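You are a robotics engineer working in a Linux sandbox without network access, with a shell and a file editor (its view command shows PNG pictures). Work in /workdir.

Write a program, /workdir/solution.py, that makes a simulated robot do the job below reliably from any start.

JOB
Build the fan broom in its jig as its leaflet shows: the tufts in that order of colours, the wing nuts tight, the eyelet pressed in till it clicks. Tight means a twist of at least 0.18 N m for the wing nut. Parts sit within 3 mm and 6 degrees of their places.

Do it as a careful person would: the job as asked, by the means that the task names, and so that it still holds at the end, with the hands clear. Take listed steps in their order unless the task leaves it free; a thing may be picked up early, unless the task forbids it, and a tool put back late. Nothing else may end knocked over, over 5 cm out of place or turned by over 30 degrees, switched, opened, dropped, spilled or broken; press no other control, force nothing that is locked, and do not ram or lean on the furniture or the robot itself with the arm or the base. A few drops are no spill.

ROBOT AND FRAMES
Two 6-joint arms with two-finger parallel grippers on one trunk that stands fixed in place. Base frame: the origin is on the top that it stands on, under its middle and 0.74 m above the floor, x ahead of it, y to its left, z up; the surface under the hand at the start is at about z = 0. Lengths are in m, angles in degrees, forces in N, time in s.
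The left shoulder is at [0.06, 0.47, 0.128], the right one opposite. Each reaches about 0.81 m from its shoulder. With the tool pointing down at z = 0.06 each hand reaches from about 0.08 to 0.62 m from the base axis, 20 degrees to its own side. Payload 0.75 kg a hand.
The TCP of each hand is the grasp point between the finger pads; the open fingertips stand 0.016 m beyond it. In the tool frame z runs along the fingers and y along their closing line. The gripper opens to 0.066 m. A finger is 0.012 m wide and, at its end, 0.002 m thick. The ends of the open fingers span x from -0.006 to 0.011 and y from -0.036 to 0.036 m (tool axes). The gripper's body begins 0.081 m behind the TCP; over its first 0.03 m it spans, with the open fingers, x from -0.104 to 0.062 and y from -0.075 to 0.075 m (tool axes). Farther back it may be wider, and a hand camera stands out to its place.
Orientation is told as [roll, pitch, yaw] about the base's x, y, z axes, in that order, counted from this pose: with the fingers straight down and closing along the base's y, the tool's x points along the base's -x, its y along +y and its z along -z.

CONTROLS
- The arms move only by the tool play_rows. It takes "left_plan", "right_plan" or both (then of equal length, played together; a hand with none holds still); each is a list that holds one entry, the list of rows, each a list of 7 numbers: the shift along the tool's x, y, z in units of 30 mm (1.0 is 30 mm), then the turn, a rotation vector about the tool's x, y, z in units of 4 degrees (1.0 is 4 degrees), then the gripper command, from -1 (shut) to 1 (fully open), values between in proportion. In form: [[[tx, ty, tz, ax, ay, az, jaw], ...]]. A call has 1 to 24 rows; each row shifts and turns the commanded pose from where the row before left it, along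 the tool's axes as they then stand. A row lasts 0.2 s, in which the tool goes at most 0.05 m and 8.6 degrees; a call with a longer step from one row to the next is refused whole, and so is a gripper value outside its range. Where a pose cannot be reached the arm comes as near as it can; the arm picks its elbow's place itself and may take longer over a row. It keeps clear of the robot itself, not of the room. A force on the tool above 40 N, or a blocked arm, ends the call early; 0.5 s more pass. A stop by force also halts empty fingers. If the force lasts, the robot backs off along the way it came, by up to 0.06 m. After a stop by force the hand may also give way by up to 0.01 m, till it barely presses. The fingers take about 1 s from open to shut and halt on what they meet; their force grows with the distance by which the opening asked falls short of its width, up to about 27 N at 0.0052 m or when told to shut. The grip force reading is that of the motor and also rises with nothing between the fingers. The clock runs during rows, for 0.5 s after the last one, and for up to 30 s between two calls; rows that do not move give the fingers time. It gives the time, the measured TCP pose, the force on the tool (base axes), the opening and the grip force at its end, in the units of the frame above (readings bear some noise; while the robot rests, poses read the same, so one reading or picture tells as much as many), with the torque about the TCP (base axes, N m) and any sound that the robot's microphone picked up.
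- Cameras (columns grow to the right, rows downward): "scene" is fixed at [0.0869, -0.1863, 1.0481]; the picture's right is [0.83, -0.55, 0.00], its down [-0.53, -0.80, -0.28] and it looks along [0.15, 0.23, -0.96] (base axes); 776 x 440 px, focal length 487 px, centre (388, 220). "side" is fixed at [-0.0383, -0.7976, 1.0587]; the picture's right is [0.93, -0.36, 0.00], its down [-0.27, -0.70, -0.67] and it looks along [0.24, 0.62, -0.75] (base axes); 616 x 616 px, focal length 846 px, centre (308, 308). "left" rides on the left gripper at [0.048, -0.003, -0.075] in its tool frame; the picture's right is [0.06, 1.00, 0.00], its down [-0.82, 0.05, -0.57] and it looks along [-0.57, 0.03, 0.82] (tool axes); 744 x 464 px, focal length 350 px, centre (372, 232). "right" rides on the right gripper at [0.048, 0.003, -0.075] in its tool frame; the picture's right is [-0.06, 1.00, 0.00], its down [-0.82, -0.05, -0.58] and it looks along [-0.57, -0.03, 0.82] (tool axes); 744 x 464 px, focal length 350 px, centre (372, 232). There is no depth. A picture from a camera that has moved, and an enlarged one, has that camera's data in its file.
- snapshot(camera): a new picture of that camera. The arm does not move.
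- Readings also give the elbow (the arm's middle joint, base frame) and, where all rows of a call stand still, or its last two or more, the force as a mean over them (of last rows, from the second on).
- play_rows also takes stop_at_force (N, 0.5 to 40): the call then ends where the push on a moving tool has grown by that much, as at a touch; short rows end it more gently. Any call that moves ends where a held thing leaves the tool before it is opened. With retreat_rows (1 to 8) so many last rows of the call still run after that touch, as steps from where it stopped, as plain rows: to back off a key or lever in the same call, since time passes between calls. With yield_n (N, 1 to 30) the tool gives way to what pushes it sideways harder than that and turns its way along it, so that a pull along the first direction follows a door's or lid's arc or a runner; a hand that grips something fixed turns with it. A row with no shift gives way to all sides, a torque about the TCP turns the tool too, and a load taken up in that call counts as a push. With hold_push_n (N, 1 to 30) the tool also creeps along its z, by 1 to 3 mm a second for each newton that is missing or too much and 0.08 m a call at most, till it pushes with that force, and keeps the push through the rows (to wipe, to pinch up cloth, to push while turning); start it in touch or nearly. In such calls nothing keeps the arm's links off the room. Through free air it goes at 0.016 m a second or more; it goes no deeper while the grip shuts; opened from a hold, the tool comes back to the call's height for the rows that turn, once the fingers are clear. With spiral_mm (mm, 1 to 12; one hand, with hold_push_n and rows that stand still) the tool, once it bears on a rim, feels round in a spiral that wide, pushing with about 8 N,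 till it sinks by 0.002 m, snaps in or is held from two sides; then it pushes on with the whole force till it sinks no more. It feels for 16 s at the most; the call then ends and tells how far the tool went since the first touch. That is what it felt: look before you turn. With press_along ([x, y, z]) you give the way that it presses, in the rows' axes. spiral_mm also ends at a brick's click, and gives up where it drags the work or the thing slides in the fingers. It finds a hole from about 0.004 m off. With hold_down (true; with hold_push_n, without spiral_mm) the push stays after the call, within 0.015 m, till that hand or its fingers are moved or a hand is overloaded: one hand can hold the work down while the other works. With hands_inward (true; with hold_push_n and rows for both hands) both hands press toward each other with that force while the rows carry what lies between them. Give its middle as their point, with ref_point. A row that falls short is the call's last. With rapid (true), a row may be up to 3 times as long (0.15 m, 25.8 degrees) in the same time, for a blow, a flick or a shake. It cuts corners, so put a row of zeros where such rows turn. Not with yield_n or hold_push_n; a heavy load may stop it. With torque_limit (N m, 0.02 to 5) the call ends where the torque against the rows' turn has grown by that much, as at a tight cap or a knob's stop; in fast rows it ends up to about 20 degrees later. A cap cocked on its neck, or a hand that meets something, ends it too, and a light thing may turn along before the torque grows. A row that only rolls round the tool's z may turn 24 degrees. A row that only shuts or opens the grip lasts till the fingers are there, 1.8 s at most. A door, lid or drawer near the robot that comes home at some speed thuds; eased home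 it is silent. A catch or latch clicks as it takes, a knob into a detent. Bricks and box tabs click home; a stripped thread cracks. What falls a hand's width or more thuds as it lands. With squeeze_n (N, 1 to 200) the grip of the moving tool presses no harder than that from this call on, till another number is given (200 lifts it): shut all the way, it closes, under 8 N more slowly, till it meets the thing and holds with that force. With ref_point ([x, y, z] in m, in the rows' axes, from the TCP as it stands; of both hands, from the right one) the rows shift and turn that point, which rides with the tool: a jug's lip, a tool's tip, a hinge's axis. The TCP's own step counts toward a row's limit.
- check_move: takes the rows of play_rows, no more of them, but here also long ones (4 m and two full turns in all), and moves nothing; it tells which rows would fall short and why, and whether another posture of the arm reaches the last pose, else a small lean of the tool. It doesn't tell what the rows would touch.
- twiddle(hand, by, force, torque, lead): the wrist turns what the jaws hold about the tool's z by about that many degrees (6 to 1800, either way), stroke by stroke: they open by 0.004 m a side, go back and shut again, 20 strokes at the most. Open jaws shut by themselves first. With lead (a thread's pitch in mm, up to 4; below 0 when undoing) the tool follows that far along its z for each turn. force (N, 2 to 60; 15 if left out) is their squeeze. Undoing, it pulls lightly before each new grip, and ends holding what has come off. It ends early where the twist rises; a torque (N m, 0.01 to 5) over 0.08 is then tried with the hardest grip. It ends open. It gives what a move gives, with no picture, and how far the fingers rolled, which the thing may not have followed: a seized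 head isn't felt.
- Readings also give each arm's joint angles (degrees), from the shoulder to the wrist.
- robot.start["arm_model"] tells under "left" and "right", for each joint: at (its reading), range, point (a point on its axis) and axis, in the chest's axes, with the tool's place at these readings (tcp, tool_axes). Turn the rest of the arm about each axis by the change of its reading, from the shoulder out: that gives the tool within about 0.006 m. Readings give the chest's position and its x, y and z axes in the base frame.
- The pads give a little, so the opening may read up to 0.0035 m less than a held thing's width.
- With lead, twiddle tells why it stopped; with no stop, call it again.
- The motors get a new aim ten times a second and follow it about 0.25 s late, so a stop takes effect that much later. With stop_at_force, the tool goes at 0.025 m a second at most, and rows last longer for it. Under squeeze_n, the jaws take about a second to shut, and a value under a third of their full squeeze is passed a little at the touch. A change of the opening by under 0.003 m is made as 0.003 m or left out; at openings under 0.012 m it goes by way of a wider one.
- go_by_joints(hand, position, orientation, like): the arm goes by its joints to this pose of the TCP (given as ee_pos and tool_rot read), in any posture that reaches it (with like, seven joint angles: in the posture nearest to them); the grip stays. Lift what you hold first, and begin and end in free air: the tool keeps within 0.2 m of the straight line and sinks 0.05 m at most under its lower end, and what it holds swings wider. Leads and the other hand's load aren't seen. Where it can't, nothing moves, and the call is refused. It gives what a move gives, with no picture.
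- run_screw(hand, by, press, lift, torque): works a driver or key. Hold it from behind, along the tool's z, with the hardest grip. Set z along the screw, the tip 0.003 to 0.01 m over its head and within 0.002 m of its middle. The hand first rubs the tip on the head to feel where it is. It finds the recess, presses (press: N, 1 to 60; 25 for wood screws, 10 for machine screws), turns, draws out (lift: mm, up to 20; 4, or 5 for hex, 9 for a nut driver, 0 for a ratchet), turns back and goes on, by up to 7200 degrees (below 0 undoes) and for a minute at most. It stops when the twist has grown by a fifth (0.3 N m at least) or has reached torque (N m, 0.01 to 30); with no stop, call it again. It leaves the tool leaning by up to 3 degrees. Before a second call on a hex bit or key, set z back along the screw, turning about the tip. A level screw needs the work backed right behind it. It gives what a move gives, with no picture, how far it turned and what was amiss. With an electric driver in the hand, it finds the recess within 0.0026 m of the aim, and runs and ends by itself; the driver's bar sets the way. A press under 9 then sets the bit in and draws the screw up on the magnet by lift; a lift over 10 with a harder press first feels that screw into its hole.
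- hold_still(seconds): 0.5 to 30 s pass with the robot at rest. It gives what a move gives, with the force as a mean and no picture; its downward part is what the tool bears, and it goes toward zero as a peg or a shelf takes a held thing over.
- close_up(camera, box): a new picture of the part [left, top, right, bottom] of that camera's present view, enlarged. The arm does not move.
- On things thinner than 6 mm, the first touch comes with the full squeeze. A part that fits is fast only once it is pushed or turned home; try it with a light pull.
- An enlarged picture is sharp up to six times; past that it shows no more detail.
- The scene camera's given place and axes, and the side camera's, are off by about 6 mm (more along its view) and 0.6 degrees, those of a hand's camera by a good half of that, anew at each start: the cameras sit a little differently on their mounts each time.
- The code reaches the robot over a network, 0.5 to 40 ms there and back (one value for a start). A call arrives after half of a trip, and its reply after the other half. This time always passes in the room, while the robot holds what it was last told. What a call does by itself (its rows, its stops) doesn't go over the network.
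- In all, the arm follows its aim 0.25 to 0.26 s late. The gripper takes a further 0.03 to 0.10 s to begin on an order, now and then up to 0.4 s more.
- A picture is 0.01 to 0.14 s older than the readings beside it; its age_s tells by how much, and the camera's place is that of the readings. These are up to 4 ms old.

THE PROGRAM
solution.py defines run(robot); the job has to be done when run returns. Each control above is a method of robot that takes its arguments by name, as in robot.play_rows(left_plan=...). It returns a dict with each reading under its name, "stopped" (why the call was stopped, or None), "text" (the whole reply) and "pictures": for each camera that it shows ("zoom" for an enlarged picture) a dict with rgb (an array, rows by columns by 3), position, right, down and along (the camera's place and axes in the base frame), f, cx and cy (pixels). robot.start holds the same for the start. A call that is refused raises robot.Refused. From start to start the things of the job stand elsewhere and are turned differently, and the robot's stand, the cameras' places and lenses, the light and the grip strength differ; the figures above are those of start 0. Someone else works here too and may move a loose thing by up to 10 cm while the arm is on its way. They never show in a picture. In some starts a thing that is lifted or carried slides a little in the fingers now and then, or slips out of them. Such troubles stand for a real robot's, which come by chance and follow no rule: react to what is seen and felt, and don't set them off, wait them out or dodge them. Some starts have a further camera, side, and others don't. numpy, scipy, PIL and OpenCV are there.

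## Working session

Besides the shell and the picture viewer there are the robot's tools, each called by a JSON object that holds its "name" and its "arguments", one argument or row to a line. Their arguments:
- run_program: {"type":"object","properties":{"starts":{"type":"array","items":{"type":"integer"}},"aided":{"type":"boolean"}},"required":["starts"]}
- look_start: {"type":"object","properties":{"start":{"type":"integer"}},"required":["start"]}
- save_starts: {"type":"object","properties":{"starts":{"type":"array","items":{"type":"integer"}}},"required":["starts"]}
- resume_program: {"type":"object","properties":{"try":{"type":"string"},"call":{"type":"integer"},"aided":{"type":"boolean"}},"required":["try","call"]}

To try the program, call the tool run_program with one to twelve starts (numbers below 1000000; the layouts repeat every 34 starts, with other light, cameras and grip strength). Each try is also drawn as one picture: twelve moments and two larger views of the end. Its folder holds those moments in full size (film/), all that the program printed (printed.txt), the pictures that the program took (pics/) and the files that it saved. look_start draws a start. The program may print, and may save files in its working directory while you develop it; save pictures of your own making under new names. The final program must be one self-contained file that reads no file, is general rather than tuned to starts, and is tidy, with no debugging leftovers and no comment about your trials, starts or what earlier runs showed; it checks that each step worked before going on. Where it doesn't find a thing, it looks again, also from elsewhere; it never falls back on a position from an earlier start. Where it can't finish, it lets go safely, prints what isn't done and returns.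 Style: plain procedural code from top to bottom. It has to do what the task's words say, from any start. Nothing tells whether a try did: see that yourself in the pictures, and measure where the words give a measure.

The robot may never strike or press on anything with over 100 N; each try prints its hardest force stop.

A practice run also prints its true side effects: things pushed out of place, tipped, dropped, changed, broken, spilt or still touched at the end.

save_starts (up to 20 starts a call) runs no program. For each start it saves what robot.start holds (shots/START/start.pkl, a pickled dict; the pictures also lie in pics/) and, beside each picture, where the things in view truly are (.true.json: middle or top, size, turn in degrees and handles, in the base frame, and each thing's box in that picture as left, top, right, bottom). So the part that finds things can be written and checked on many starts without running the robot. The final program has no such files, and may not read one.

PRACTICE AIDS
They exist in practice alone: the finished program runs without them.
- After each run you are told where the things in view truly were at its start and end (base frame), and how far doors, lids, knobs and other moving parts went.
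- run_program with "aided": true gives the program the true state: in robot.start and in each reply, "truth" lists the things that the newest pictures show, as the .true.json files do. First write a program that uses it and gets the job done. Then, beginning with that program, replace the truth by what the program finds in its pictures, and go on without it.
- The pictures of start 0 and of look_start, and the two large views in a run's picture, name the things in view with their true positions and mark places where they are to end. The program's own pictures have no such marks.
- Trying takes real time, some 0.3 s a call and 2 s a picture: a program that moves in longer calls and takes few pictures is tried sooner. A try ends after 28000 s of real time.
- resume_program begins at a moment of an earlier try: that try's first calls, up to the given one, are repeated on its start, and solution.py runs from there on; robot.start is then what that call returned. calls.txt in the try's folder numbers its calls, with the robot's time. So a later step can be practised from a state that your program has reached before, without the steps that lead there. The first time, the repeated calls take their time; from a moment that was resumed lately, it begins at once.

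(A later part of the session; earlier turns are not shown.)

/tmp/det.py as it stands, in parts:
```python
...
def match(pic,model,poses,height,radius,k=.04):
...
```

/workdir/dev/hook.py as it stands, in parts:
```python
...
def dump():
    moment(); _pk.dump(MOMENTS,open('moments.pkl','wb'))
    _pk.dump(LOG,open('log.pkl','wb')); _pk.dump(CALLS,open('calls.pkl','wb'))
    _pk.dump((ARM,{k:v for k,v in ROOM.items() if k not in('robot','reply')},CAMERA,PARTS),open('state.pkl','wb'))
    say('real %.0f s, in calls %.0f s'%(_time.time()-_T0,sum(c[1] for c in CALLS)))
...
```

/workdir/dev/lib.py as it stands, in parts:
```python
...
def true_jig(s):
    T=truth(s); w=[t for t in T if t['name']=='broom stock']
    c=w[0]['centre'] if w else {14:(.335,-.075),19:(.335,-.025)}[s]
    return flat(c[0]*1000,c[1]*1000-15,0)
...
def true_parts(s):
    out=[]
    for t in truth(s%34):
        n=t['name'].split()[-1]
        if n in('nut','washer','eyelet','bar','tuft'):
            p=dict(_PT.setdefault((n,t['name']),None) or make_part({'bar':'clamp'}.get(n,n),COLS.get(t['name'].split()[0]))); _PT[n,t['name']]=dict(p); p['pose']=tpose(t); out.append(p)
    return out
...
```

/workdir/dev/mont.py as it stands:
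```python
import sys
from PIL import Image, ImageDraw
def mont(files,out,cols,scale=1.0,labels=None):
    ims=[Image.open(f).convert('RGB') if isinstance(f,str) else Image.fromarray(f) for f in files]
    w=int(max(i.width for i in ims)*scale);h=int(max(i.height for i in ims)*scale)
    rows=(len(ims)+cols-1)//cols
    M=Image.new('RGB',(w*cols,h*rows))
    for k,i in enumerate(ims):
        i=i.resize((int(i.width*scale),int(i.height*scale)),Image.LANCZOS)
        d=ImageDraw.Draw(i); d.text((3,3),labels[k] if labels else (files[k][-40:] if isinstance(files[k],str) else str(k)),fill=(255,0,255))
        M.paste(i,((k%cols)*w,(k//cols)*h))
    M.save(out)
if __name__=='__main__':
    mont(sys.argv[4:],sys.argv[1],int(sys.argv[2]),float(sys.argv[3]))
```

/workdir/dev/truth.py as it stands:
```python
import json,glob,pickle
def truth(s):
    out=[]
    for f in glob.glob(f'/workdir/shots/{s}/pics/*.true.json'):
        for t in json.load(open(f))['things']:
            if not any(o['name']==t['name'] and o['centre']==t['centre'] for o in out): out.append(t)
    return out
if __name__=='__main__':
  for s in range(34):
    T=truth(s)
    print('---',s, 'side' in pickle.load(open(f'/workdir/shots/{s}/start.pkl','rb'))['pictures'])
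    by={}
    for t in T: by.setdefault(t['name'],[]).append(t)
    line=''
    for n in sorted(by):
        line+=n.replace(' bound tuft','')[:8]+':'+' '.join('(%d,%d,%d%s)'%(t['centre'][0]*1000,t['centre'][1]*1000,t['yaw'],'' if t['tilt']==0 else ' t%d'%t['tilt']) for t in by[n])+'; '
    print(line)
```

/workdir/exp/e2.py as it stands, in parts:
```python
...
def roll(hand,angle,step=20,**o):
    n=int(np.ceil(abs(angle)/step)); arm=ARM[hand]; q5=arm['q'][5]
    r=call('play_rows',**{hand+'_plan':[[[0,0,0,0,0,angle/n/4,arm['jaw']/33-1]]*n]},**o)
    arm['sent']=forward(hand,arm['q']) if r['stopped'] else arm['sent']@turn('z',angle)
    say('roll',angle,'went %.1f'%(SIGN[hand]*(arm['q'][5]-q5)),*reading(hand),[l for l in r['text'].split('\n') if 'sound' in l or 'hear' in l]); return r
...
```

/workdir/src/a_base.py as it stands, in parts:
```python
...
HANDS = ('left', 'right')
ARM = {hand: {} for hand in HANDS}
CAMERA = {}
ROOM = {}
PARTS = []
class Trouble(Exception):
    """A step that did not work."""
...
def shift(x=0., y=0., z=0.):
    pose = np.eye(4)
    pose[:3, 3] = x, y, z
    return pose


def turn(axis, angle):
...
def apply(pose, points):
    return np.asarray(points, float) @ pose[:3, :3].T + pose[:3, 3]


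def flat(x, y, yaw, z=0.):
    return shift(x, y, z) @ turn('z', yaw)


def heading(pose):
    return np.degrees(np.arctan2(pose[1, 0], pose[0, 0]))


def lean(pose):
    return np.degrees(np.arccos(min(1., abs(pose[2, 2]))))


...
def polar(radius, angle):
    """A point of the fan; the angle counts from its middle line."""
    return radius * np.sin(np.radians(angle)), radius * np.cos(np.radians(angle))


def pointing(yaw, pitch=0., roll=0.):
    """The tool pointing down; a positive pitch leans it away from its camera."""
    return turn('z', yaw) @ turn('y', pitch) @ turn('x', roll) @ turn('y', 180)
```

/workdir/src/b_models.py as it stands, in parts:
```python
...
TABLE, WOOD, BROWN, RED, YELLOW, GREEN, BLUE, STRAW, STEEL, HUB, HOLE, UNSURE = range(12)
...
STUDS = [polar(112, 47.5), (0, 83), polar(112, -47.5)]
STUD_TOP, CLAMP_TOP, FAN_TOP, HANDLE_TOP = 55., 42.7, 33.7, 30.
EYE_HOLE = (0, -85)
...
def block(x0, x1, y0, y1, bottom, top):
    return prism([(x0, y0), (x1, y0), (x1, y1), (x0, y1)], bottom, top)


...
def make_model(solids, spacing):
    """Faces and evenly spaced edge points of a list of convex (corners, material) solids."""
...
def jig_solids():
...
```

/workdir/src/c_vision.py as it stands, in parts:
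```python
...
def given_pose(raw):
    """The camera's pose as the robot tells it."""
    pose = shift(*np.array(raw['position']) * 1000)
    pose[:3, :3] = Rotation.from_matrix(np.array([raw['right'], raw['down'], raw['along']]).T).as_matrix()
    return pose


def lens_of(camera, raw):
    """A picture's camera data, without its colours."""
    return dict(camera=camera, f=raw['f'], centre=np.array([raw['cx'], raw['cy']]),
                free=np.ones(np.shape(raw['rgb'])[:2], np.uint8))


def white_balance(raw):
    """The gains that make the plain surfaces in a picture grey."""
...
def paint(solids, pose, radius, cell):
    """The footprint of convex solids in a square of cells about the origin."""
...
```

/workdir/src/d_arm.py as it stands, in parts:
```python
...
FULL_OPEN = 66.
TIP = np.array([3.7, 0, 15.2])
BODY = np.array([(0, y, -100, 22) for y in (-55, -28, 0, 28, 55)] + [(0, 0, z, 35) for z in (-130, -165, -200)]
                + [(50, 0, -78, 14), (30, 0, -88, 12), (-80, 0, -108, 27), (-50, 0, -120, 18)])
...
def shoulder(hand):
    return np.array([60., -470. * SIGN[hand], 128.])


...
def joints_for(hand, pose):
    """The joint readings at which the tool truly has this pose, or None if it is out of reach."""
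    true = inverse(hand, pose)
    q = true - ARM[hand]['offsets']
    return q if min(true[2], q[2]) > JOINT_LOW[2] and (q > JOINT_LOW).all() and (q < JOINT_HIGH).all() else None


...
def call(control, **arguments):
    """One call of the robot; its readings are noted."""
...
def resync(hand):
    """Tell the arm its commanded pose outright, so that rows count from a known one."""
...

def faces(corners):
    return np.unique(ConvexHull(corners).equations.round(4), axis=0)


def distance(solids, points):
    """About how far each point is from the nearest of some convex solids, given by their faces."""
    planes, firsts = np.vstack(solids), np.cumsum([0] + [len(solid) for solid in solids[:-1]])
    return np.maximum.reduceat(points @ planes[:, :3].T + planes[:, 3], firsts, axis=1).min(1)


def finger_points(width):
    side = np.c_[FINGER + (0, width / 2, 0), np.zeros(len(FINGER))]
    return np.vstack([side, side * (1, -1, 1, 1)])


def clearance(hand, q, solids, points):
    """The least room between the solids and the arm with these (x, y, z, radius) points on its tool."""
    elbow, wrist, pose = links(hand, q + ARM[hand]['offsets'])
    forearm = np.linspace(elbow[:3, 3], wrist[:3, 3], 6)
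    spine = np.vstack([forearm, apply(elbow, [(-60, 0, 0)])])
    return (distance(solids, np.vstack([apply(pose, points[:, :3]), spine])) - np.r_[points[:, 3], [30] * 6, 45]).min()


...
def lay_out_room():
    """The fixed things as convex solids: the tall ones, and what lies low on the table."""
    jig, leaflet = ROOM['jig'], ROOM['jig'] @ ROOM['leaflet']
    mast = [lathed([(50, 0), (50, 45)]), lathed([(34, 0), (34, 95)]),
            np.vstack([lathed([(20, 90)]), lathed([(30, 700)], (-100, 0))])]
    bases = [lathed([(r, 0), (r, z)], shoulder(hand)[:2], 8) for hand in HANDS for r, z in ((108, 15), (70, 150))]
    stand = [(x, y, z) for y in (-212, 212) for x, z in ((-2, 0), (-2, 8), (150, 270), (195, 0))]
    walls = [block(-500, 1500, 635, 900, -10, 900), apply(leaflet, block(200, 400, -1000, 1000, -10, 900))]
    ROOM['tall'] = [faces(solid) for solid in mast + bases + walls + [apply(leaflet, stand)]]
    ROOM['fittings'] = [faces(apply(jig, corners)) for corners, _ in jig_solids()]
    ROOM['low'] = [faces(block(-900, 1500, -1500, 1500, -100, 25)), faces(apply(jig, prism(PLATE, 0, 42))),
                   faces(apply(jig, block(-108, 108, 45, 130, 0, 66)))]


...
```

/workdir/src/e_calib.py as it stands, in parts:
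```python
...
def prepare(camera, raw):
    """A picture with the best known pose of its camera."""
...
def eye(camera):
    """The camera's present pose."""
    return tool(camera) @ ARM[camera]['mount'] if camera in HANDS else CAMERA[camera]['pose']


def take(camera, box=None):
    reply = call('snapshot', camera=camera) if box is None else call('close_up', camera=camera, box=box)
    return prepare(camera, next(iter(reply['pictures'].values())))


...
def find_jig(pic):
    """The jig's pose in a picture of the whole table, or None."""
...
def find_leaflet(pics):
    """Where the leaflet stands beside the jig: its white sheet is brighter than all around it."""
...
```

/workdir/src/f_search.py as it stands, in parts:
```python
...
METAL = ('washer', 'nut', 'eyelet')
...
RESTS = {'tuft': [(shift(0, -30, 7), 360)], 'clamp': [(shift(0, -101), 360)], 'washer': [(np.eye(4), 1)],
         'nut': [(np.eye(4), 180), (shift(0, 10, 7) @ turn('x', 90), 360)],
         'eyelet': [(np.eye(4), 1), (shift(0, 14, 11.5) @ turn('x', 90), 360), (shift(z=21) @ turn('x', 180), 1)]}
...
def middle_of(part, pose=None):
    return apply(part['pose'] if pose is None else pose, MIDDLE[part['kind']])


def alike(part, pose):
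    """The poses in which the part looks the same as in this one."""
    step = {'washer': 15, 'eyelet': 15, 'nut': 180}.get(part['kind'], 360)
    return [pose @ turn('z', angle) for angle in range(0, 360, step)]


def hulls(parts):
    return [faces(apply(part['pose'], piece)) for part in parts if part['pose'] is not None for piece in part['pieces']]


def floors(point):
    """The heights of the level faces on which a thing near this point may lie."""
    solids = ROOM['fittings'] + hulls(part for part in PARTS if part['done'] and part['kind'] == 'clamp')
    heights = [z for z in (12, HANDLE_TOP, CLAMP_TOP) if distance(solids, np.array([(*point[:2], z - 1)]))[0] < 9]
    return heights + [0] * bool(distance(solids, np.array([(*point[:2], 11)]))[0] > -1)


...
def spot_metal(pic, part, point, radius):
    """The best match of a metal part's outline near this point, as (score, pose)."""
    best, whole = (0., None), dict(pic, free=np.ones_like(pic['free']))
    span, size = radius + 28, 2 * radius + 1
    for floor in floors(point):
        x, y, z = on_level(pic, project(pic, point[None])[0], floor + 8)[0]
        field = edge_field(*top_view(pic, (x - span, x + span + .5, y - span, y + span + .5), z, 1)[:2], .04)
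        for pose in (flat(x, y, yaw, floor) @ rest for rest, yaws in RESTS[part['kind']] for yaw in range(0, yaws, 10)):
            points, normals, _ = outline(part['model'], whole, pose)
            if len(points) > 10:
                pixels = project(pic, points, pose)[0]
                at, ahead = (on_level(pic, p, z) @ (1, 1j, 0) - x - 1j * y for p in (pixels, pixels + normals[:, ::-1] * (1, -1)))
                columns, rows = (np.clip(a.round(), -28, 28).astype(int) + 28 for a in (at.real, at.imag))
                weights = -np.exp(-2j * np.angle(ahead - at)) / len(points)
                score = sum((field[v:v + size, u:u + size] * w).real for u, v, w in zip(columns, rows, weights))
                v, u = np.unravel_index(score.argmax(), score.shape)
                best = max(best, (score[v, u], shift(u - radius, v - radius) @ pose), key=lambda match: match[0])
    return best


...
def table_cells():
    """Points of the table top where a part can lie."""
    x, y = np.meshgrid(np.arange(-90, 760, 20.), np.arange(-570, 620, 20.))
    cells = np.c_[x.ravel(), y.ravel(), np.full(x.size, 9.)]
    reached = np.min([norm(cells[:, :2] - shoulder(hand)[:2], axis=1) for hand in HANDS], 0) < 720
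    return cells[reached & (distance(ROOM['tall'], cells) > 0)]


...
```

View /workdir/viz/a.png

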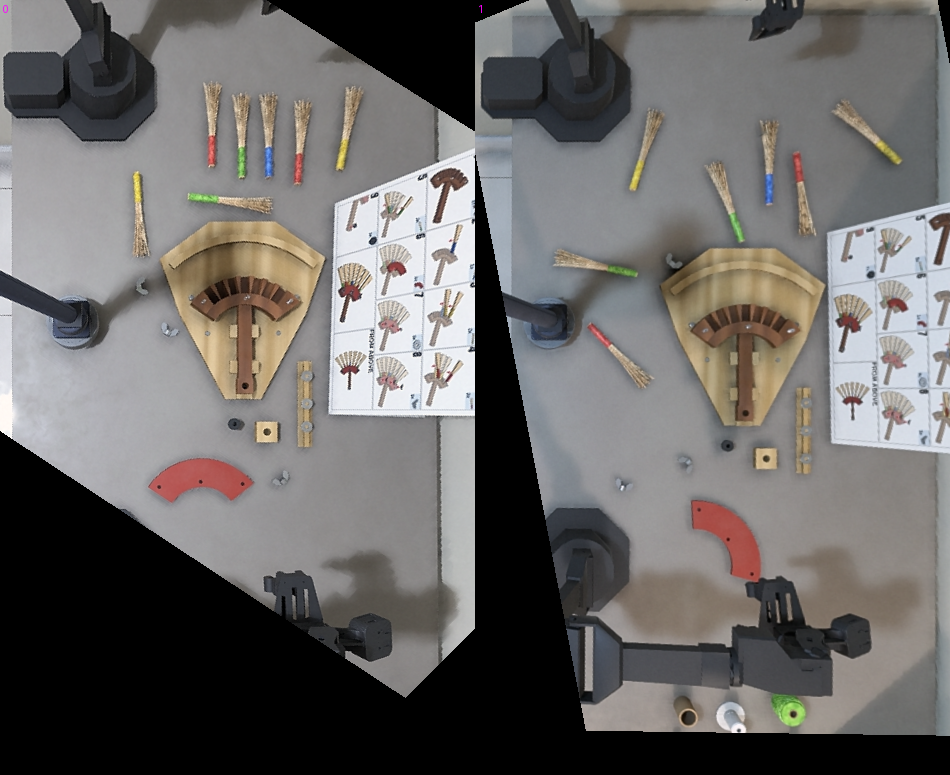

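```bash
cd /workdir && python3 - <<'E'
import sys; sys.path.insert(0,'dev')
from truth import truth
import collections
print(collections.Counter((t['name'][-6:],t['centre'][2],t['tilt']) for s in range(34) for t in truth(s)))
def sub(f,a,b):
    s=open(f).read(); assert s.count(a)==1,(f,a); open(f,'w').write(s.replace(a,b))
f='src/f_search.py'
sub(f,'''def floors(point):
    """The heights of the level faces on which a thing near this point may lie."""
    solids = ROOM['fittings'] + hulls(part for part in PARTS if part['done'] and part['kind'] == 'clamp')
    heights = [z for z in (12, HANDLE_TOP, CLAMP_TOP) if distance(solids, np.array([(*point[:2], z - 1)]))[0] < 9]
    return heights + [0] * bool(distance(solids, np.array([(*point[:2], 11)]))[0] > -1)
''','''def floors(point, radius):
    """The heights of the level faces within this radius of a point, the highest first."""
    clamps = [part for part in PARTS if part['done'] and part['kind'] == 'clamp']
    levels = [(CLAMP_TOP, hulls(clamps))] * len(clamps)
    levels += [(z, [solid for solid in ROOM['fittings'] if solid_top(solid) > z - 1]) for z in (HANDLE_TOP, 12)]
    return [z for z, solids in levels if distance(solids, np.array([(*point[:2], z - 1)]))[0] < radius] + [0]


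def solid_top(solid):
    return -solid[solid[:, 2].argmax(), 3]
''')
sub(f,"for floor in floors(point):","for floor in floors(point, radius + 12):")
sub(f,"""                best = max(best, (score[v, u], shift(u - radius, v - radius) @ pose), key=lambda match: match[0])
""","""                if score[v, u] > best[0] and floors((x + u - radius, y + v - radius), 7)[0] == floor:
                    best = score[v, u], shift(u - radius, v - radius) @ pose
""")
sub(f,"""    x, y = np.meshgrid(np.arange(-90, 760, 20.), np.arange(-570, 620, 20.))
    cells = np.c_[x.ravel(), y.ravel(), np.full(x.size, 9.)]
    reached = np.min([norm(cells[:, :2] - shoulder(hand)[:2], axis=1) for hand in HANDS], 0) < 720
    return cells[reached & (distance(ROOM['tall'], cells) > 0)]
""","""    x, y = np.meshgrid(np.arange(-90, ROOM['jig'][0, 3] + 380, 20.), np.arange(ROOM['jig'][1, 3] - 535, 620, 20.))
    cells = np.c_[x.ravel(), y.ravel(), np.full(x.size, 9.)]
    reached = np.min([norm(cells[:, :2] - shoulder(hand)[:2], axis=1) for hand in HANDS], 0) < 740
    return cells[reached & (distance(ROOM['tall'], cells) > 0)]
""")
f='src/d_arm.py'
sub(f,"""    ROOM['tall'] = [faces(solid) for solid in mast + bases + walls + [apply(leaflet, stand)]]""",
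"""    other_work = apply(jig, block(-170, 250, -900, -560, 0, 110))
    ROOM['tall'] = [faces(solid) for solid in mast + bases + walls + [apply(leaflet, stand), other_work]]""")
sub(f,'''def faces(corners):''','''def roll(hand, angle, step=24., **options):
    """Turn the wrist alone, clockwise as seen from above; gives the reason of a stop, or None."""
    arm, count = ARM[hand], int(np.ceil(abs(angle) / step))
    for first in range(0, count, 24):
        rows = [[0., 0., 0., 0., 0., float(angle) / count / 4, arm['jaw'] / 33 - 1]] * min(24, count - first)
        stopped = call('play_rows', **{hand + '_plan': [rows]}, **options)['stopped']
        if stopped:
            resync(hand)
            return stopped
    arm['sent'] = arm['sent'] @ turn('z', angle)
    return None


def faces(corners):''')
E
cat > src/g_plan.py <<'E'
# ---------------------------------------------------------------- choosing holds and resting places

def grip(point, depth, width, spare, yaw, pitch, roll=0, cost=0.):
    """A way to hold a part: the tool's pose on it, with the fingertips so deep beyond the point they press on."""
    return dict(pose=shift(*point) @ pointing(yaw, pitch, roll) @ shift(-TIP[0], 0, depth - TIP[2]), depth=depth,
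                width=width, opening=min(FULL_OPEN, width + 2 * spare), cost=cost, seats=abs(pitch) <= 45)


HOLDS = {
    'tuft': [grip((0, along, 0), 3.5, 13, 6, yaw, pitch, roll, cost + (yaw < 0) * .3 + (roll / 12) ** 2)
             for along, cost in ((48, 0), (20, 2)) for yaw in (90, -90) for pitch in range(-30, 31, 10) for roll in (-14, -7, 0, 7, 14)],
    'clamp': [grip((0, 101, 4.5), 2.5, 55.5, 6, yaw, pitch) for yaw in (0, 180) for pitch in range(-18, 19, 6)],
    'washer': [grip((0, 0, 1.3), 3, 20.5, 7, 0, pitch, cost=.3 * (pitch < 0)) for pitch in range(-24, 41, 8)]
    + [grip((0, 0, 1.3), 1.1, 20.5, 7, 0, 0, cost=6)],
    'nut': [grip((0, 0, 5), 2.5, 13, 8, 0, pitch) for pitch in range(-25, 26, 5)]
    + [dict(grip((0, 0, 16), 3, 34.5, 8, 90, pitch), seats=False) for pitch in range(-135, 136, 5)],
    'eyelet': [grip((0, 0, 17), 3, 21, 7, 0, pitch) for pitch in [*range(-24, 25, 8), *range(35, 326, 10)]]}
TIPPING = {'nut': 20, 'eyelet': 10}


def obstacles(without):
    """The jig and all the parts but one."""
    return ROOM['fittings'] + hulls(part for part in PARTS if part is not without)


def effort(hand, pose, opening, solids):
    """How awkward it is to work at this pose of the tool, and to come and go; infinite where it cannot be done."""
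    joints = []
    for stop in (pose, shift(z=28) @ pose, pose @ shift(z=-45)):
        joints.append(joints_for(hand, stop))
        if joints[-1] is None:
            return np.inf
    points = np.vstack([BODY, finger_points(opening)])
    heights = apply(pose, points[:, :3])[:, 2] - points[:, 3]
    far = min(heights[:len(BODY)].min(), clearance(hand, joints[0], ROOM['tall'], points))
    if heights.min() < .1 or far < 6:
        return np.inf
    near = (distance(solids, apply(pose, points[:, :3])) - 1.2 * points[:, 3]).min()
    if near < .3:
        return np.inf
    stretch = max(0, 60 - min(q[2] for q in joints)) / 14
    return (lean(pose) / 20) ** 2 + stretch ** 2 + 3 / (near + .5) + 20 / far + (max(abs(q[5]) for q in joints) / 160) ** 8


def easiest(grasps, poses, solids, bound=np.inf):
    """The cheapest of some (cost, hand, hold) at one of some (cost, pose) of the part, as (cost, hand, hold, pose)."""
    best = (bound, None, None, None)
    for cost, hand, hold, *_ in grasps:
        for extra, pose in poses:
            down = -pose[2, :3] @ hold['pose'][:3, 2]
            if down > .5 and cost + extra + 16 * (1 - down) < best[0]:
                total = cost + extra + effort(hand, pose @ hold['pose'], hold['opening'], solids)
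                best = (total, hand, hold, pose) if total < best[0] else best
    return best


def usable(holds, poses, solids):
    """Each hand and hold that can be used at one of these poses of the part, as (cost, hand, hold, pose), easiest first."""
    found = [easiest([(hold['cost'], hand, hold)], [(0, pose) for pose in poses], solids) for hand in HANDS for hold in holds]
    return sorted((grasp for grasp in found if grasp[1]), key=lambda grasp: grasp[0])


def resting_places(part, hands, near, solids):
    """Poses in which the part can be put down on the table, free of all else and handy for these hands."""
    cells = table_cells()
    room = distance(solids + ROOM['tall'], cells)
    reach = np.array([norm(cells[:, :2] - shoulder(hand)[:2], axis=1) for hand in hands])
    cost = (np.maximum(reach - 470, 0) + np.maximum(280 - reach, 0)).sum(0) / 30 + norm(cells - near, axis=1) / 200
    cost = np.where((room > 30) & (cells[:, 0] > 40), cost + 250 / np.maximum(room, 1), np.inf)
    spots = 0
    while cost.min() < np.inf and spots < 12:
        spot, poses = cells[cost.argmin()], []
        for rest, _ in RESTS[part['kind']][:2]:
            footprint = (np.argwhere(paint([corners for corners, _ in part['solids']], rest, 180, 6))[:, ::-1] - 30) * 6.
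            places = [flat(*spot[:2], yaw) for yaw in range(0, 360, 20)]
            poses += [place @ rest for place in places
                      if distance(solids + ROOM['tall'], apply(place, np.c_[footprint, np.full(len(footprint), 5)])).min() > 10]
        cost[norm(cells - spot, axis=1) < (45 if poses else 5)] = np.inf
        spots += bool(poses)
        yield from poses


def releases(part, rest):
    """The (cost, pose) in which the part can be let go so that it comes to this rest."""
    most = TIPPING.get(part['kind'], 0) * (lean(rest) < 1)
    return [((tip / 8) ** 2, shift(z=7 * np.sin(np.radians(abs(tip)))) @ rest @ turn('x', tip)) for tip in range(-most, most + 1, 5)]


def plan(part, seats):
    """The next move of a part, straight to a seat or to a rest from which that is easier.

    Gives the hand, the hold, the part's pose as that hold counts it, the pose to bring it to, and whether that is a seat.
    """
    solids, holds = obstacles(part), HOLDS[part['kind']]
    takes = usable(holds, alike(part, part['pose']), solids)
    gives = usable([hold for hold in holds if hold['seats']], seats, solids)
    if not takes or not gives:
        raise Trouble(f'no hold on the {part["kind"]} is within reach')
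    best = min(((take[0] + give[0] - take[2]['cost'], *take[1:], give[3], True) for take in takes for give in gives
                if take[1] == give[1] and take[2] is give[2]), key=lambda move: move[0], default=(np.inf,))
    least = DETOUR + takes[0][0] + gives[0][0]
    for rest in resting_places(part, {takes[0][1], gives[0][1]}, middle_of(part), solids) if best[0] > least + 2 else ():
        bound = best[0] - DETOUR - takes[0][0]
        onward = easiest(gives[:24], [(0, pose) for pose in alike(part, rest)], solids, min(bound, 90 + lean(rest) / 9))[0]
        cost, hand, hold, release = easiest(takes, releases(part, rest), solids, best[0] - DETOUR - onward)
        if hand and onward < bound:
            start = next(take[3] for take in takes if take[1] == hand and take[2] is hold)
            best = DETOUR + onward + cost, hand, hold, start, release, False
    if best[0] == np.inf:
        raise Trouble(f'no way was found to carry the {part["kind"]}')
    ROOM['plan cost'] = best[0]
    return best[1:]


DETOUR = 4.


E
cat > /tmp/plan.py <<'E'
exec(open('/workdir/dev/lib.py').read())
JM=make_model(jig_solids(),3)
ORDER=((0,BLUE),(-1,YELLOW),(1,YELLOW),(-2,RED),(2,RED),(-3,GREEN),(3,GREEN))
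def offline(s):
    ROOM.update(jig=true_jig(s),leaflet=shift(170,95),views=[],model=JM); lay_out_room()
    for hand in HANDS: ARM[hand].update(offsets=np.zeros(6),jaw=66.,width=66.,load=np.zeros((0,4)),part=None)
    PARTS[:]=true_parts(s)
def sim(kind,colour,seat,release,free):
    part=[p for p in PARTS if (p['kind'],p['colour'])==(kind,colour) and not p['done']][0]; out=''
    for k in range(4):
        t=time.time()
        try: hand,hold,st,goal,final=plan(part,[ROOM['jig']@shift(z=release)@seat@turn('z',a) for a in range(0,360,15 if free else 360)])
        except Trouble as e: out+='FAIL(%s)%s'%(str(e)[:7],where(part)); break
        c=ROOM['plan cost']; out+='%s%s%.0f'%('' if k else kind[0]+':',hand[0].upper() if final else hand[0],c)+('(%d,%d)'%(lean(st@hold['pose']),lean(goal@hold['pose'])) if c>14 else '')+('[%.0fs]'%(time.time()-t) if time.time()-t>6 else '')
        if final: break
        part['pose']=flat(*goal[:2,3],heading(goal)) if kind=='nut' and lean(goal)<25 else goal
    part['pose']=ROOM['jig']@seat; part['done']=True
    return out
def where(p): return middle_of(p)[:2].round().astype(int).tolist()
for s in map(int,sys.argv[1:]):
    offline(s); o=[]
    for slot,c in ORDER: o.append(sim('tuft',c,turn('z',-12*slot)@shift(0,95,27),.5,False))
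    o.append(sim('clamp',None,shift(z=FAN_TOP),1.5,False))
    for st in STUDS: o.append(sim('washer',None,shift(*st,CLAMP_TOP),5.5,True))
    for st in STUDS: o.append(sim('nut',None,shift(*st,51),0,True))
    o.append(sim('eyelet',None,shift(*EYE_HOLE,19.5),0,True))
    print(s,ROOM['jig'][:2,3].astype(int),' '.join(o),flush=True)
E
export OMP_NUM_THREADS=1; (timeout 550 python3 /tmp/plan.py $(seq 0 2 33) > /tmp/p0.txt 2>&1 &  timeout 550 python3 /tmp/plan.py $(seq 1 2 33) > /tmp/p1.txt 2>&1; wait); sort -n /tmp/p0.txt /tmp/p1.txt
```

```text
Counter({('d tuft', 0.007, 0): 238, ('washer', 0.013, 0): 102, ('ng nut', 0.007, 90): 102, ('mp bar', 0.005, 0): 34, ('eyelet', 0.011, 0): 34, (' stock', 0.033, 0): 32, ('flange', 0.009, 0): 2})
0 [335 -40] t:L1 t:L2 t:L2 t:L2 t:L1 t:L3 t:L1 c:R5 w:R6 w:R4 w:R2 n:l18(35,44)L1 n:r17(40,39)L1 n:l18(30,44)L1 e:R1
1 [335 -40] t:L1 t:L2 t:L1 t:L2 t:L1 t:R3 t:L1 c:R5 w:R6 w:R4 w:R2 n:r17(34,45)L1 n:r108(10,10)r16(34,45)L1 n:r107(4,4)r16(34,45)[8s]R1 e:R5
2 [385 -90] t:L1 t:L2 t:L2 t:L2 t:L3 t:L2 t:L6 c:R3 w:R5 w:R3 w:R2 n:r18(34,45)[9s]R3 FAIL(no hold)[547, -71] n:l16(40,39)[9s]R1 e:R2
3 [ 335 -140] t:L2 t:R4 t:L2 t:L1 t:L3 t:L1 t:L5 c:R1 w:R3 w:R3 w:R2 n:r16(34,45)[11s]R1 n:r16(40,39)[9s]R1 n:r16(34,45)[14s]R1 e:R1
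4 [385 -90] t:L1 t:L2 t:L2 t:L2 t:L3 t:L1 t:L4 c:R3 w:R5 w:R3 w:R2 n:r105(4,4)r18(34,45)[10s]R3 n:l18(35,44)[11s]R1 n:r16(34,45)[12s]R1 e:R1
5 [385 -90] t:L1 t:L1 t:L2 t:L2 t:L2 t:L2 t:L4 c:R3 w:R5 w:R3 w:R2 n:r24(20,55)R3 n:r17(34,45)R1 n:r24(14,55)R1 e:R1
6 [385 -90] t:L1 t:L1 t:L3 t:L1 t:L2 t:L2 t:L5 c:R3 w:R5 w:R3 w:R2 n:r21(25,55)R3 FAIL(no hold)[248, 125] n:r16(34,45)R1 e:R1
7 [385 -90] FAIL(no hold)[384, 165] t:L1 t:L6 t:L1 t:L3 t:L2 t:L4 c:R3 w:R5 w:R3 w:R2 n:r18(40,39)R3 n:r16(34,45)R1 n:l16(40,39)[6s]R1 e:R2
8 [ 335 -140] t:L2 t:L3 t:L4 t:L2 t:L3 t:L2 t:L5 c:R1 w:R3 w:R2 w:R2 n:r24(14,55)R1 FAIL(no hold)[189, -95] n:r16(34,45)[6s]R1 e:R1
9 [385 -90] t:L1 t:L2 t:L2 t:L1 t:L3 t:L1 t:L4 c:R3 w:R5 w:R3 w:R2 FAIL(no hold)[206, 95] n:r17(29,50)R1 n:r20(35,44)R1 e:R1
10 [385 -90] t:L1 t:L2 t:L3 t:L2 t:L3 t:L1 t:L5 c:R3 w:R5 w:R3 w:R2 FAIL(no hold)[245, -55] n:r17(40,39)R1 n:r16(40,39)R1 e:R1
11 [ 335 -140] t:L2 t:L1 t:L3 t:L3 t:L3 t:L1 t:R3 c:R1 w:R3 w:R3 w:R2 FAIL(no hold)[209, 89] n:r23(14,55)R1 n:r16(34,45)R1 e:R1
12 [385 -90] t:L1 t:L2 FAIL(no hold)[614, 212] t:L1 t:L2 t:L1 t:L4 c:R3 w:R5 w:R3 w:R2 n:l18(40,39)R3 n:r17(29,50)R1 n:r16(40,39)[6s]R1 e:R1
13 [ 335 -140] t:L2 t:L1 t:L2 t:L2 t:L4 t:L1 t:L5 c:R1 w:R3 w:R2 w:R2 n:l17(45,39)R1 n:r16(34,45)R1 n:r16(40,39)R1 e:R2
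14 [335 -90] t:L3 t:L2 FAIL(no hold)[323, 169] t:L2 t:L2 t:L1 t:L2 c:R2 w:R4 w:R3 w:R2 FAIL(no hold)[341, -227] n:l17(34,45)[11s]R1 n:r16(34,45)R1 e:R2
15 [385 -90] t:L1 t:L2 t:L2 t:L2 t:L3 t:L1 t:L4 c:R3 w:R6 w:R3 w:R2 n:r18(40,39)R3 n:r17(39,40)[7s]R1 n:r109(14,14)r16(34,45)[6s]R1 e:R1
16 [385 -90] t:L1 t:L1 t:L2 t:L3 t:L2 t:L1 t:L5 c:R3 w:R5 w:R3 w:R2 n:r19(29,50)R3 n:r16(40,39)[8s]R1 n:r16(34,45)[8s]R1 e:R1
17 [ 385 -140] t:L2 t:R2 t:L4 t:L2 t:L4 t:l9R1 t:l8R4 c:R1 w:R4 w:R3 w:R2 FAIL(no way )[108, 32] n:r16(40,39)R1 n:r16(35,44)R1 e:R1
18 [335 -90] t:L1 t:L1 t:L3 t:L1 t:L2 t:L1 FAIL(no hold)[279, 159] c:R2 w:R4 w:R3 w:R2 n:r17(34,45)R2 n:l19(25,55)R1 n:r17(29,50)R1 e:R5
19 [335 -40] t:L1 t:L2 FAIL(no hold)[594, 278] t:L2 t:L2 t:L1 t:L1 c:r8L3 w:R6 w:R4 w:R2 n:l107(4,4)l16(40,39)L1 n:r16(40,39)[9s]L1 n:r17(29,50)[6s]R1 e:R1
20 [ 335 -140] t:L2 t:L1 t:L2 t:L2 t:L2 t:L3 t:L5 c:R1 w:R3 w:R2 w:R2 n:r118(39,39)r18(25,55)R1 n:r18(25,55)R1 n:r18(50,34)R1 e:R1
21 [ 385 -140] t:R2 t:L2 t:L3 t:L2 t:L4 t:l13R1 t:l9R4 c:R2 w:R4 w:R3 w:R2 n:r18(29,50)R2 FAIL(no hold)[544, -109] n:r19(25,55)R1 e:R1
22 [385 -90] t:L1 t:L2 t:L3 t:L1 t:L2 t:L1 t:L5 c:R3 w:R5 w:R3 w:R2 n:r18(34,45)R3 n:l17(39,40)R1 n:r16(40,39)R1 e:R1
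23 [ 335 -140] t:L2 t:L1 t:L2 t:L2 t:L3 t:L1 t:L5 c:R1 w:R3 w:R2 w:R2 n:r16(34,45)R1 n:r17(35,44)R1 n:r17(40,39)R1 e:R1
24 [385 -90] t:L1 t:L2 t:L2 FAIL(no hold)[405, 168] t:L2 t:L1 t:L4 c:R3 w:R5 w:R3 w:R2 n:l18(40,39)R3 n:r18(30,44)R1 n:r16(34,45)R1 FAIL(no hold)[545, 49]
25 [385 -90] t:L1 t:L2 t:L2 t:L2 FAIL(no hold)[296, 177] t:L1 t:L4 c:R3 w:R5 w:R3 w:R2 n:r18(34,45)R3 n:r17(40,39)R1 n:r16(34,45)R1 e:R1
26 [385 -90] t:L1 t:L1 t:L4 t:L2 t:L2 t:L1 t:L4 c:R3 w:R5 w:R3 w:R2 n:l19(35,44)R3 n:r22(14,55)R1 FAIL(no hold)[533, -33] e:R4
27 [ 335 -140] t:L2 t:L1 t:L2 FAIL(no hold)[320, 117] FAIL(no hold)[233, 112] t:L1 t:L5 c:R2 w:R3 w:R2 w:R2 n:r17(29,50)R1 n:r16(34,45)R1 n:l19(30,44)R1 e:R1
28 [ 335 -140] t:L2 t:L2 t:L2 t:L2 t:L3 t:L1 t:L5 c:R2 w:R3 w:R2 w:R2 n:r18(35,44)R1 n:r107(4,4)r16(40,39)R1 n:r16(34,45)[7s]R1 e:R1
29 [385  10] t:L2 t:L2 t:L2 t:L1 t:L2 t:L1 t:L1 c:r6L1 w:R12[12s] w:R8 w:R4 n:l21(25,55)L1 n:r16(34,45)L1 n:r107(14,14)l16(40,39)L1 e:R1
30 [ 335 -140] t:L2 t:L2 t:L4 t:L2 t:l10L2 t:L1 t:L5 c:R1 w:R3 w:R2 w:R2 n:r16(40,39)R1 n:r18(29,50)R1 n:r16(40,39)R1 e:R1
31 [385 -90] t:L1 t:L2 t:L2 t:L1 t:L3 t:L1 t:L6 c:R3 w:R5 w:R3 w:R2 FAIL(no hold)[526, -64] n:l17(35,44)R1 n:r16(34,45)R1 e:R1
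32 [ 335 -140] t:L2 t:R2 FAIL(no hold)[293, 131] t:L1 t:L4 t:L2 t:L5 c:R1 w:R3 w:R2 w:R2 FAIL(no hold)[380, -272] FAIL(no hold)[174, 51] n:r16(34,45)R1 e:R1
33 [385 -90] t:L1 t:L1 t:L2 t:L2 t:L2 t:L1 t:L4 c:R3 w:R5 w:R3 w:R2 n:l18(40,39)R3 n:r17(34,45)R1 n:r16(34,45)R1 e:R1
```

```bash
cd /workdir && cat > /tmp/draw.py <<'E'
exec(open('/workdir/dev/lib.py').read())
cases=[(2,547,-71),(6,248,125),(7,384,165),(8,189,-95),(9,206,95),(10,245,-55),(11,209,89),(12,614,212),(14,323,169),(14,341,-227),(17,108,32),(18,279,159),(19,594,278),(21,544,-109),(24,405,168),(24,545,49),(25,296,177),(26,533,-33),(27,320,117),(27,233,112),(31,526,-64),(32,293,131),(32,380,-272),(32,174,51)]
ims=[]
for s,x,y in cases:
    im=np.full((220,220,3),235,np.uint8); J=true_jig(s)
    def dr(c,col):
        p=((c[:,:2]-(x,y))*(2,-2)+110)*16; h=cv2.convexHull(p.astype(np.int32)); cv2.fillConvexPoly(im,h,col,cv2.LINE_AA,4)
    for c,m in sorted(jig_solids(),key=lambda a:a[0][:,2].max()): dr(apply(J,c),{WOOD:(220,190,130),BROWN:(130,80,50)}.get(m,(180,150,100)) if c[:,2].max()<=12 or m==BROWN else (170,140,90))
    for p in true_parts(s):
        for c,m in p['solids']: dr(apply(p['pose'],c),{RED:(220,40,40),YELLOW:(220,200,0),GREEN:(40,170,40),BLUE:(40,80,220),STEEL:(90,90,90),HUB:(40,40,40)}.get(m,(200,170,150)))
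    for h in HANDS:
        d=shoulder(h)[:2]-(x,y); cv2.putText(im,'%s%d'%(h[0],norm(d)),tuple((d/norm(d)*(85,-95)+(95,112)).astype(int).tolist()),0,.4,(200,0,200))
    cv2.rectangle(im,(0,0),(219,219),(0,0,0)); ims.append(im)
mont(ims,'viz/a.png',6,1.,[str(c[0]) for c in cases])
E
python3 /tmp/draw.py
```

```text
(no output)
```

View /workdir/viz/a.png

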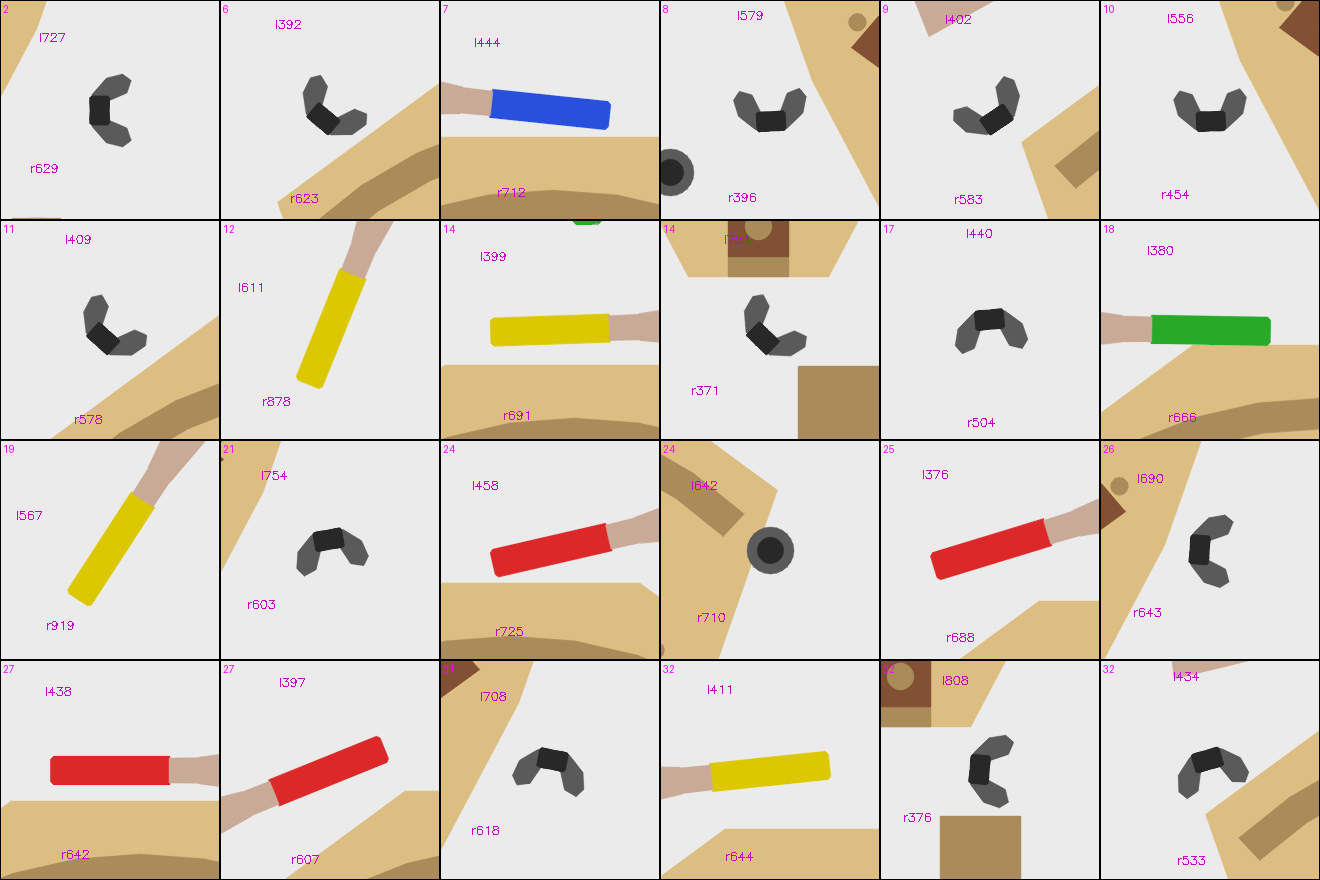

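```bash
cd /workdir && cat > /tmp/leaf.py <<'E'
exec(open('/workdir/dev/lib.py').read())
JM=make_model(jig_solids(),3); out={}
for s in range(34):
    st=start(s); ROOM.update(jig=true_jig(s),model=JM); pics=[]
    for c in ('scene','side'):
        if c in st['pictures']:
            raw=st['pictures'][c]; CAMERA[c]=dict(lens_of(c,raw),gains=white_balance(raw),pose=given_pose(raw)); pic=prepare(c,raw)
            J=find_jig(dict(pic,free=pic['free'].copy()))
            if J is not None: pic['pose']=ROOM['jig']@inv(J)@pic['pose']
            pics.append(pic)
    out[s]=find_leaflet(pics); print(s,None if out[s] is None else (out[s][:2,3].astype(int).tolist(),round(heading(out[s]))),end='; ')
pickle.dump(out,open('/workdir/dev/leaflets.pkl','wb'))
E
python3 /tmp/leaf.py; python3 - <<'E'
def sub(f,a,b):
    s=open(f).read(); assert s.count(a)==1,(f,a); open(f,'w').write(s.replace(a,b))
f='/workdir/src/g_plan.py'
s=open(f).read(); a=s.index('def grip'); b=s.index('TIPPING')
s=s[:a]+'''DETOUR = 4.


def grip(point, depth, width, spare, yaw, pitch, roll=0, cost=0., seats=True, frame=np.eye(4)):
    """A way to hold a part: the tool's pose on it, with the fingertips so deep beyond the point they press on."""
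    return dict(pose=shift(*point) @ frame @ pointing(yaw, pitch, roll) @ shift(-TIP[0], 0, depth - TIP[2]), depth=depth,
                width=width, opening=min(FULL_OPEN, width + 2 * spare), cost=cost + (roll / 12) ** 2, seats=seats)


HOLDS = {
    'tuft': [grip((0, along, 0), depth, 13.8, spare, yaw, pitch, roll, cost + .3 * (yaw < 0), along > 40)
             for along, depth, spare, cost in ((48, 3.5, 5.5, 0), (54, 2.5, 2.5, 4), (12, 2.5, 2.5, 6), (70, 2.5, 2.5, 12))
             for yaw in (90, -90) for pitch in range(-30, 31, 10) for roll in (-16, -8, 0, 8, 16)],
    'clamp': [grip((*polar(101, angle), 4.5), 2.5, 56, 5, yaw - angle, pitch, cost=abs(angle) / 4)
              for angle in (0, -20, 20) for yaw in (0, 180) for pitch in range(-18, 19, 6)],
    'washer': [grip((0, 0, 1.3), 3, 22, 6, 90, pitch, cost=.3 * (pitch < 0)) for pitch in range(-24, 41, 8)]
    + [grip((0, 0, 1.3), 1.1, 22, spare, 90, 0, cost=12 - spare) for spare in (6, 2.5)],
    'nut': [grip((0, 0, 5), 2.5, 14, 7, 0, pitch) for pitch in range(-25, 26, 5)]
    + [grip((0, 0, 16), 3, 36, spare, 90, pitch, cost=7 - spare, seats=False) for spare in (7, 3) for pitch in range(-135, 136, 5)]
    + [grip((0, 0, 9), 2, 12, 9, yaw, pitch, cost=3, seats=False, frame=turn('x', 90)) for yaw in (0, 180) for pitch in range(-30, 31, 10)],
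    'eyelet': [grip((0, 0, 17), 3, 23, spare, 90, pitch, cost=6 - spare, seats=abs(pitch) < 45)
               for spare in (6, 2.5) for pitch in [*range(-40, 41, 8), *range(50, 311, 10)]]}
'''+s[b:]
s=s.replace("\nDETOUR = 4.\n\n\n",'\n',1) if False else s
s=s[:s.rindex('DETOUR = 4.')]
open(f,'w').write(s)
sub(f,'''        for rest, _ in RESTS[part['kind']][:2]:''','''        for rest, span in RESTS[part['kind']][:2]:''')
sub(f,"for yaw in range(0, 360, 20)]","for yaw in range(0, span, 20)]")
sub(f,'''    return [((tip / 8) ** 2, shift(z=7 * np.sin(np.radians(abs(tip)))) @ rest @ turn('x', tip)) for tip in range(-most, most + 1, 5)]''',
'''    return [((tip / 8) ** 2, shift(z=7 * np.sin(np.radians(abs(tip)))) @ pose @ turn('x', tip))
            for tip in sorted(range(-most, most + 1, 5), key=abs) for pose in alike(part, rest)]''')
sub(f,"def plan(part, seats):","def plan(part, seats, aside=False):")
sub(f,"if take[1] == give[1] and take[2] is give[2])","if take[1] == give[1] and take[2] is give[2] and not aside)")
sub(f,'''    cells = table_cells()
    room = distance(solids + ROOM['tall'], cells)''','''    cells, solids = table_cells(), solids + ROOM['tall']
    room = distance(solids, cells)''')
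sub(f,"if distance(solids + ROOM['tall'], apply(place","if distance(solids, apply(place")
sub(f,'''    for rest in resting_places(part, {takes[0][1], gives[0][1]}, middle_of(part), solids) if best[0] > least + 2 else ():
''','''    later = solids + seated_hulls(PARTS)
    for rest in resting_places(part, {takes[0][1], gives[0][1]}, middle_of(part), later) if best[0] > least + 2 else ():
''')
sub(f,"for pose in alike(part, rest)], solids, min(","for pose in alike(part, rest)], later, min(")
sub(f,'''def effort(''','''def seated_hulls(parts):
    """The room that the tufts among these parts will take up in the jig."""
    return hulls(dict(part, pose=ROOM['jig'] @ part['seat']) for part in parts if part['kind'] == 'tuft')


def effort(''')
sub(f,'''def resting_places(''','''def is_in_the_way(part):
    """Whether the tufts that go in before this part would hem it in or come to lie on it."""
    before = seated_hulls(itertools.takewhile(lambda other: other is not part, PARTS))
    if not before or distance(before, apply(part['pose'], part['model']['corners'])).min() > 45:
        return False
    now, later = ([grasp[0] for grasp in usable(HOLDS[part['kind']], alike(part, part['pose']), solids)] + [99]
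                  for solids in (obstacles(part), obstacles(part) + before))
    return later[0] > now[0] + 1.5 or part['kind'] != 'tuft'


def resting_places(''')
s=open('/tmp/plan.py').read()
s=s[:s.index('def offline')]+'''LF=pickle.load(open('/workdir/dev/leaflets.pkl','rb'))
def offline(s):
    ROOM.update(jig=true_jig(s),leaflet=LF[s] if LF[s] is not None else shift(170,95),views=[],model=JM); lay_out_room()
    for hand in HANDS: ARM[hand].update(offsets=np.zeros(6),jaw=66.,width=66.,load=np.zeros((0,4)),part=None)
    T=sorted(true_parts(s),key=lambda p:p['pose'][0,3]); PARTS[:]=[]
    steps=[('tuft',c,turn('z',-12*slot)@shift(0,95,27),.5) for slot,c in ORDER]+[('clamp',None,shift(z=FAN_TOP),1.5)]+[('washer',None,shift(*st,CLAMP_TOP),5.5) for st in STUDS]+[('nut',None,shift(*st,51),0) for st in STUDS]+[('eyelet',None,shift(*EYE_HOLE,19.5),0)]
    for k,c,seat,rel in steps:
        i=[i for i,p in enumerate(T) if (p['kind'],p['colour'])==(k,c)][0]; p=T.pop(i); p.update(seat=seat,rel=rel); PARTS.append(p)
def sim(part,aside=False):
    out=''; kind=part['kind']
    for k in range(1 if aside else 4):
        t=time.time()
        try: hand,hold,st,goal,final=plan(part,[ROOM['jig']@shift(z=part['rel'])@part['seat']@turn('z',a) for a in range(0,360,15 if kind in METAL else 360)],aside)
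        except Trouble as e: return out+'FAIL(%s)%s%s'%(str(e)[:7],kind,where(part))
        c=ROOM['plan cost']; out+='%s%s%.0f'%('' if k else kind[0]+':',hand[0].upper() if final else hand[0],c)+('(%d,%d)'%(lean(st@hold['pose']),lean(goal@hold['pose'])) if c>22 else '')+('[%.0fs]'%(time.time()-t) if time.time()-t>15 else '')+('*' if hold['cost']>2.9 else '')
        if final: break
        part['pose']=flat(*goal[:2,3],heading(goal)) if kind=='nut' and lean(goal)<25 else goal
    if not aside: part['pose']=ROOM['jig']@part['seat']; part['done']=True
    return out if aside or c>7 or k>(kind=='nut') or hold['cost']>2.9 or (kind=='nut' and '(' in out) else '.'
def where(p): return middle_of(p)[:2].round().astype(int).tolist()
if __name__=='__main__':
  for s in map(int,sys.argv[1:]):
    offline(s); o=[sim(p,True) for p in PARTS if is_in_the_way(p)]+['|']+[sim(p) for p in PARTS]
    print(s,' '.join(o),flush=True)
'''
open('/workdir/dev/plan.py','w').write(s)
E
export OMP_NUM_THREADS=1; (timeout 500 python3 dev/plan.py $(seq 0 2 33) > /tmp/p0.txt 2>&1 &  timeout 500 python3 dev/plan.py $(seq 1 2 33) > /tmp/p1.txt 2>&1; wait); echo; sort -n /tmp/p0.txt /tmp/p1.txt
```

```text
0 ([182, 70], -2); 1 ([166, 112], -2); 2 ([190, 94], 0); 3 ([174, 16], 2); 4 ([194, 64], 0); 5 ([178, 82], 0); 6 ([178, 64], 2); 7 ([178, 58], -2); 8 ([194, 82], 0); 9 ([186, 154], -2); 10 ([178, 76], -2); 11 ([174, 160], -2); 12 ([178, 28], 2); 13 ([190, 100], 2); 14 ([182, 100], -4); 15 ([198, 94], 0); 16 ([190, 94], -2); 17 ([178, 106], -2); 18 ([198, 70], 0); 19 ([198, 40], 0); 20 ([202, 28], 0); 21 ([198, 76], 0); 22 ([174, 94], 0); 23 ([178, 88], 0); 24 ([190, 94], 0); 25 ([170, 46], -2); 26 ([182, 118], 0); 27 ([190, 94], 0); 28 ([178, 70], -2); 29 ([178, 94], 2); 30 ([170, 118], 0); 31 ([186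, 58], 0); 32 ([198, 94], 2); 33 ([194, 142], 0); 
0 | . . . . . . . . . . . . . . .
1 | . . . . . . . . . . . n:r107(14,14)r17L1 . n:r107(4,4)r16R1 .
2 | . . . . . . . . . . . . . n:r110(24,24)l16R1 .
3 | . . . . . . . . . . . . . . .
4 | . . . . . . . . . . . n:r105(4,4)r18R3 . . .
5 | . . . . . . . . . . . . . n:r24(14,55)R1 .
6 n:l108(0,0)* | . . . . . . . . . . . . . . .
7 | t:L7* . . . . . . . . . . . . . .
8 | . . . . . . . . . . . n:r24(14,55)R1 n:r108(0,0)*r16R1 . .
9 n:l18 | . . . . . . . . . . . . . . .
10 | . . . . . . . . . . . n:r108(0,0)*r18R3 . . .
11 n:l21* | . . . . . . . . . . . . . n:r23(25,44)R1 .
12 | . . . . . . . . . . . . . . .
13 n:l17 | . . . . . . . . . . . . . . .
14 t:l7 | . . . . . . . . . . . . . n:r108(0,0)*r16R1 .
15 | . . . . . . . . . . . . . n:r107(14,14)l16R1 .
16 t:l8 | . . . . . . . . . . . . . . .
17 t:l9 | . . . . . . . . . . . n:r23(50,34)*R2 . . .
18 t:l12* | . . . . . . . . . . . . . . .
19 | . . . . . . . c:r8L3 . . . n:l106(4,4)l16L1 . . .
20 n:r109(0,0)* | . . . . . . . . . . . . . . .
21 t:l7 | . . . . . . t:l9R4 . . . . . . n:r110(19,19)*r18R1 .
22 t:l6 | . . . . . . . . . . . . . . .
23 | . . . . . . . . . . . . . . .
24 t:l8 e:l12 | . . . . . . . . . . . . . . .
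25 t:l6 | . . . . . . . . . . . . . . .
26 | . . . . . . . . . . . n:r24(14,55)R3 . FAIL(no hold)nut[533, -33] .
27 t:l12* n:l19 | . . . . . . . . . . . . . . .
28 | . . . . . . . . . . . . . n:r106(4,4)r16R1 .
29 n:l18 | . . . . . . . c:r6L1 w:R12 w:R7 . n:r107(14,14)r17L1 . . .
30 t:l6 | . . . . . . . . . . . . . . .
31 | . . . . . . . . . . . . . . .
32 t:l7 FAIL(no hold)nut[174, 51] | . . . . . . . . . . . . FAIL(no hold)nut[174, 51] n:r108(0,0)*r19R1 .
33 | . . . . . . . . . . . . . . .
```

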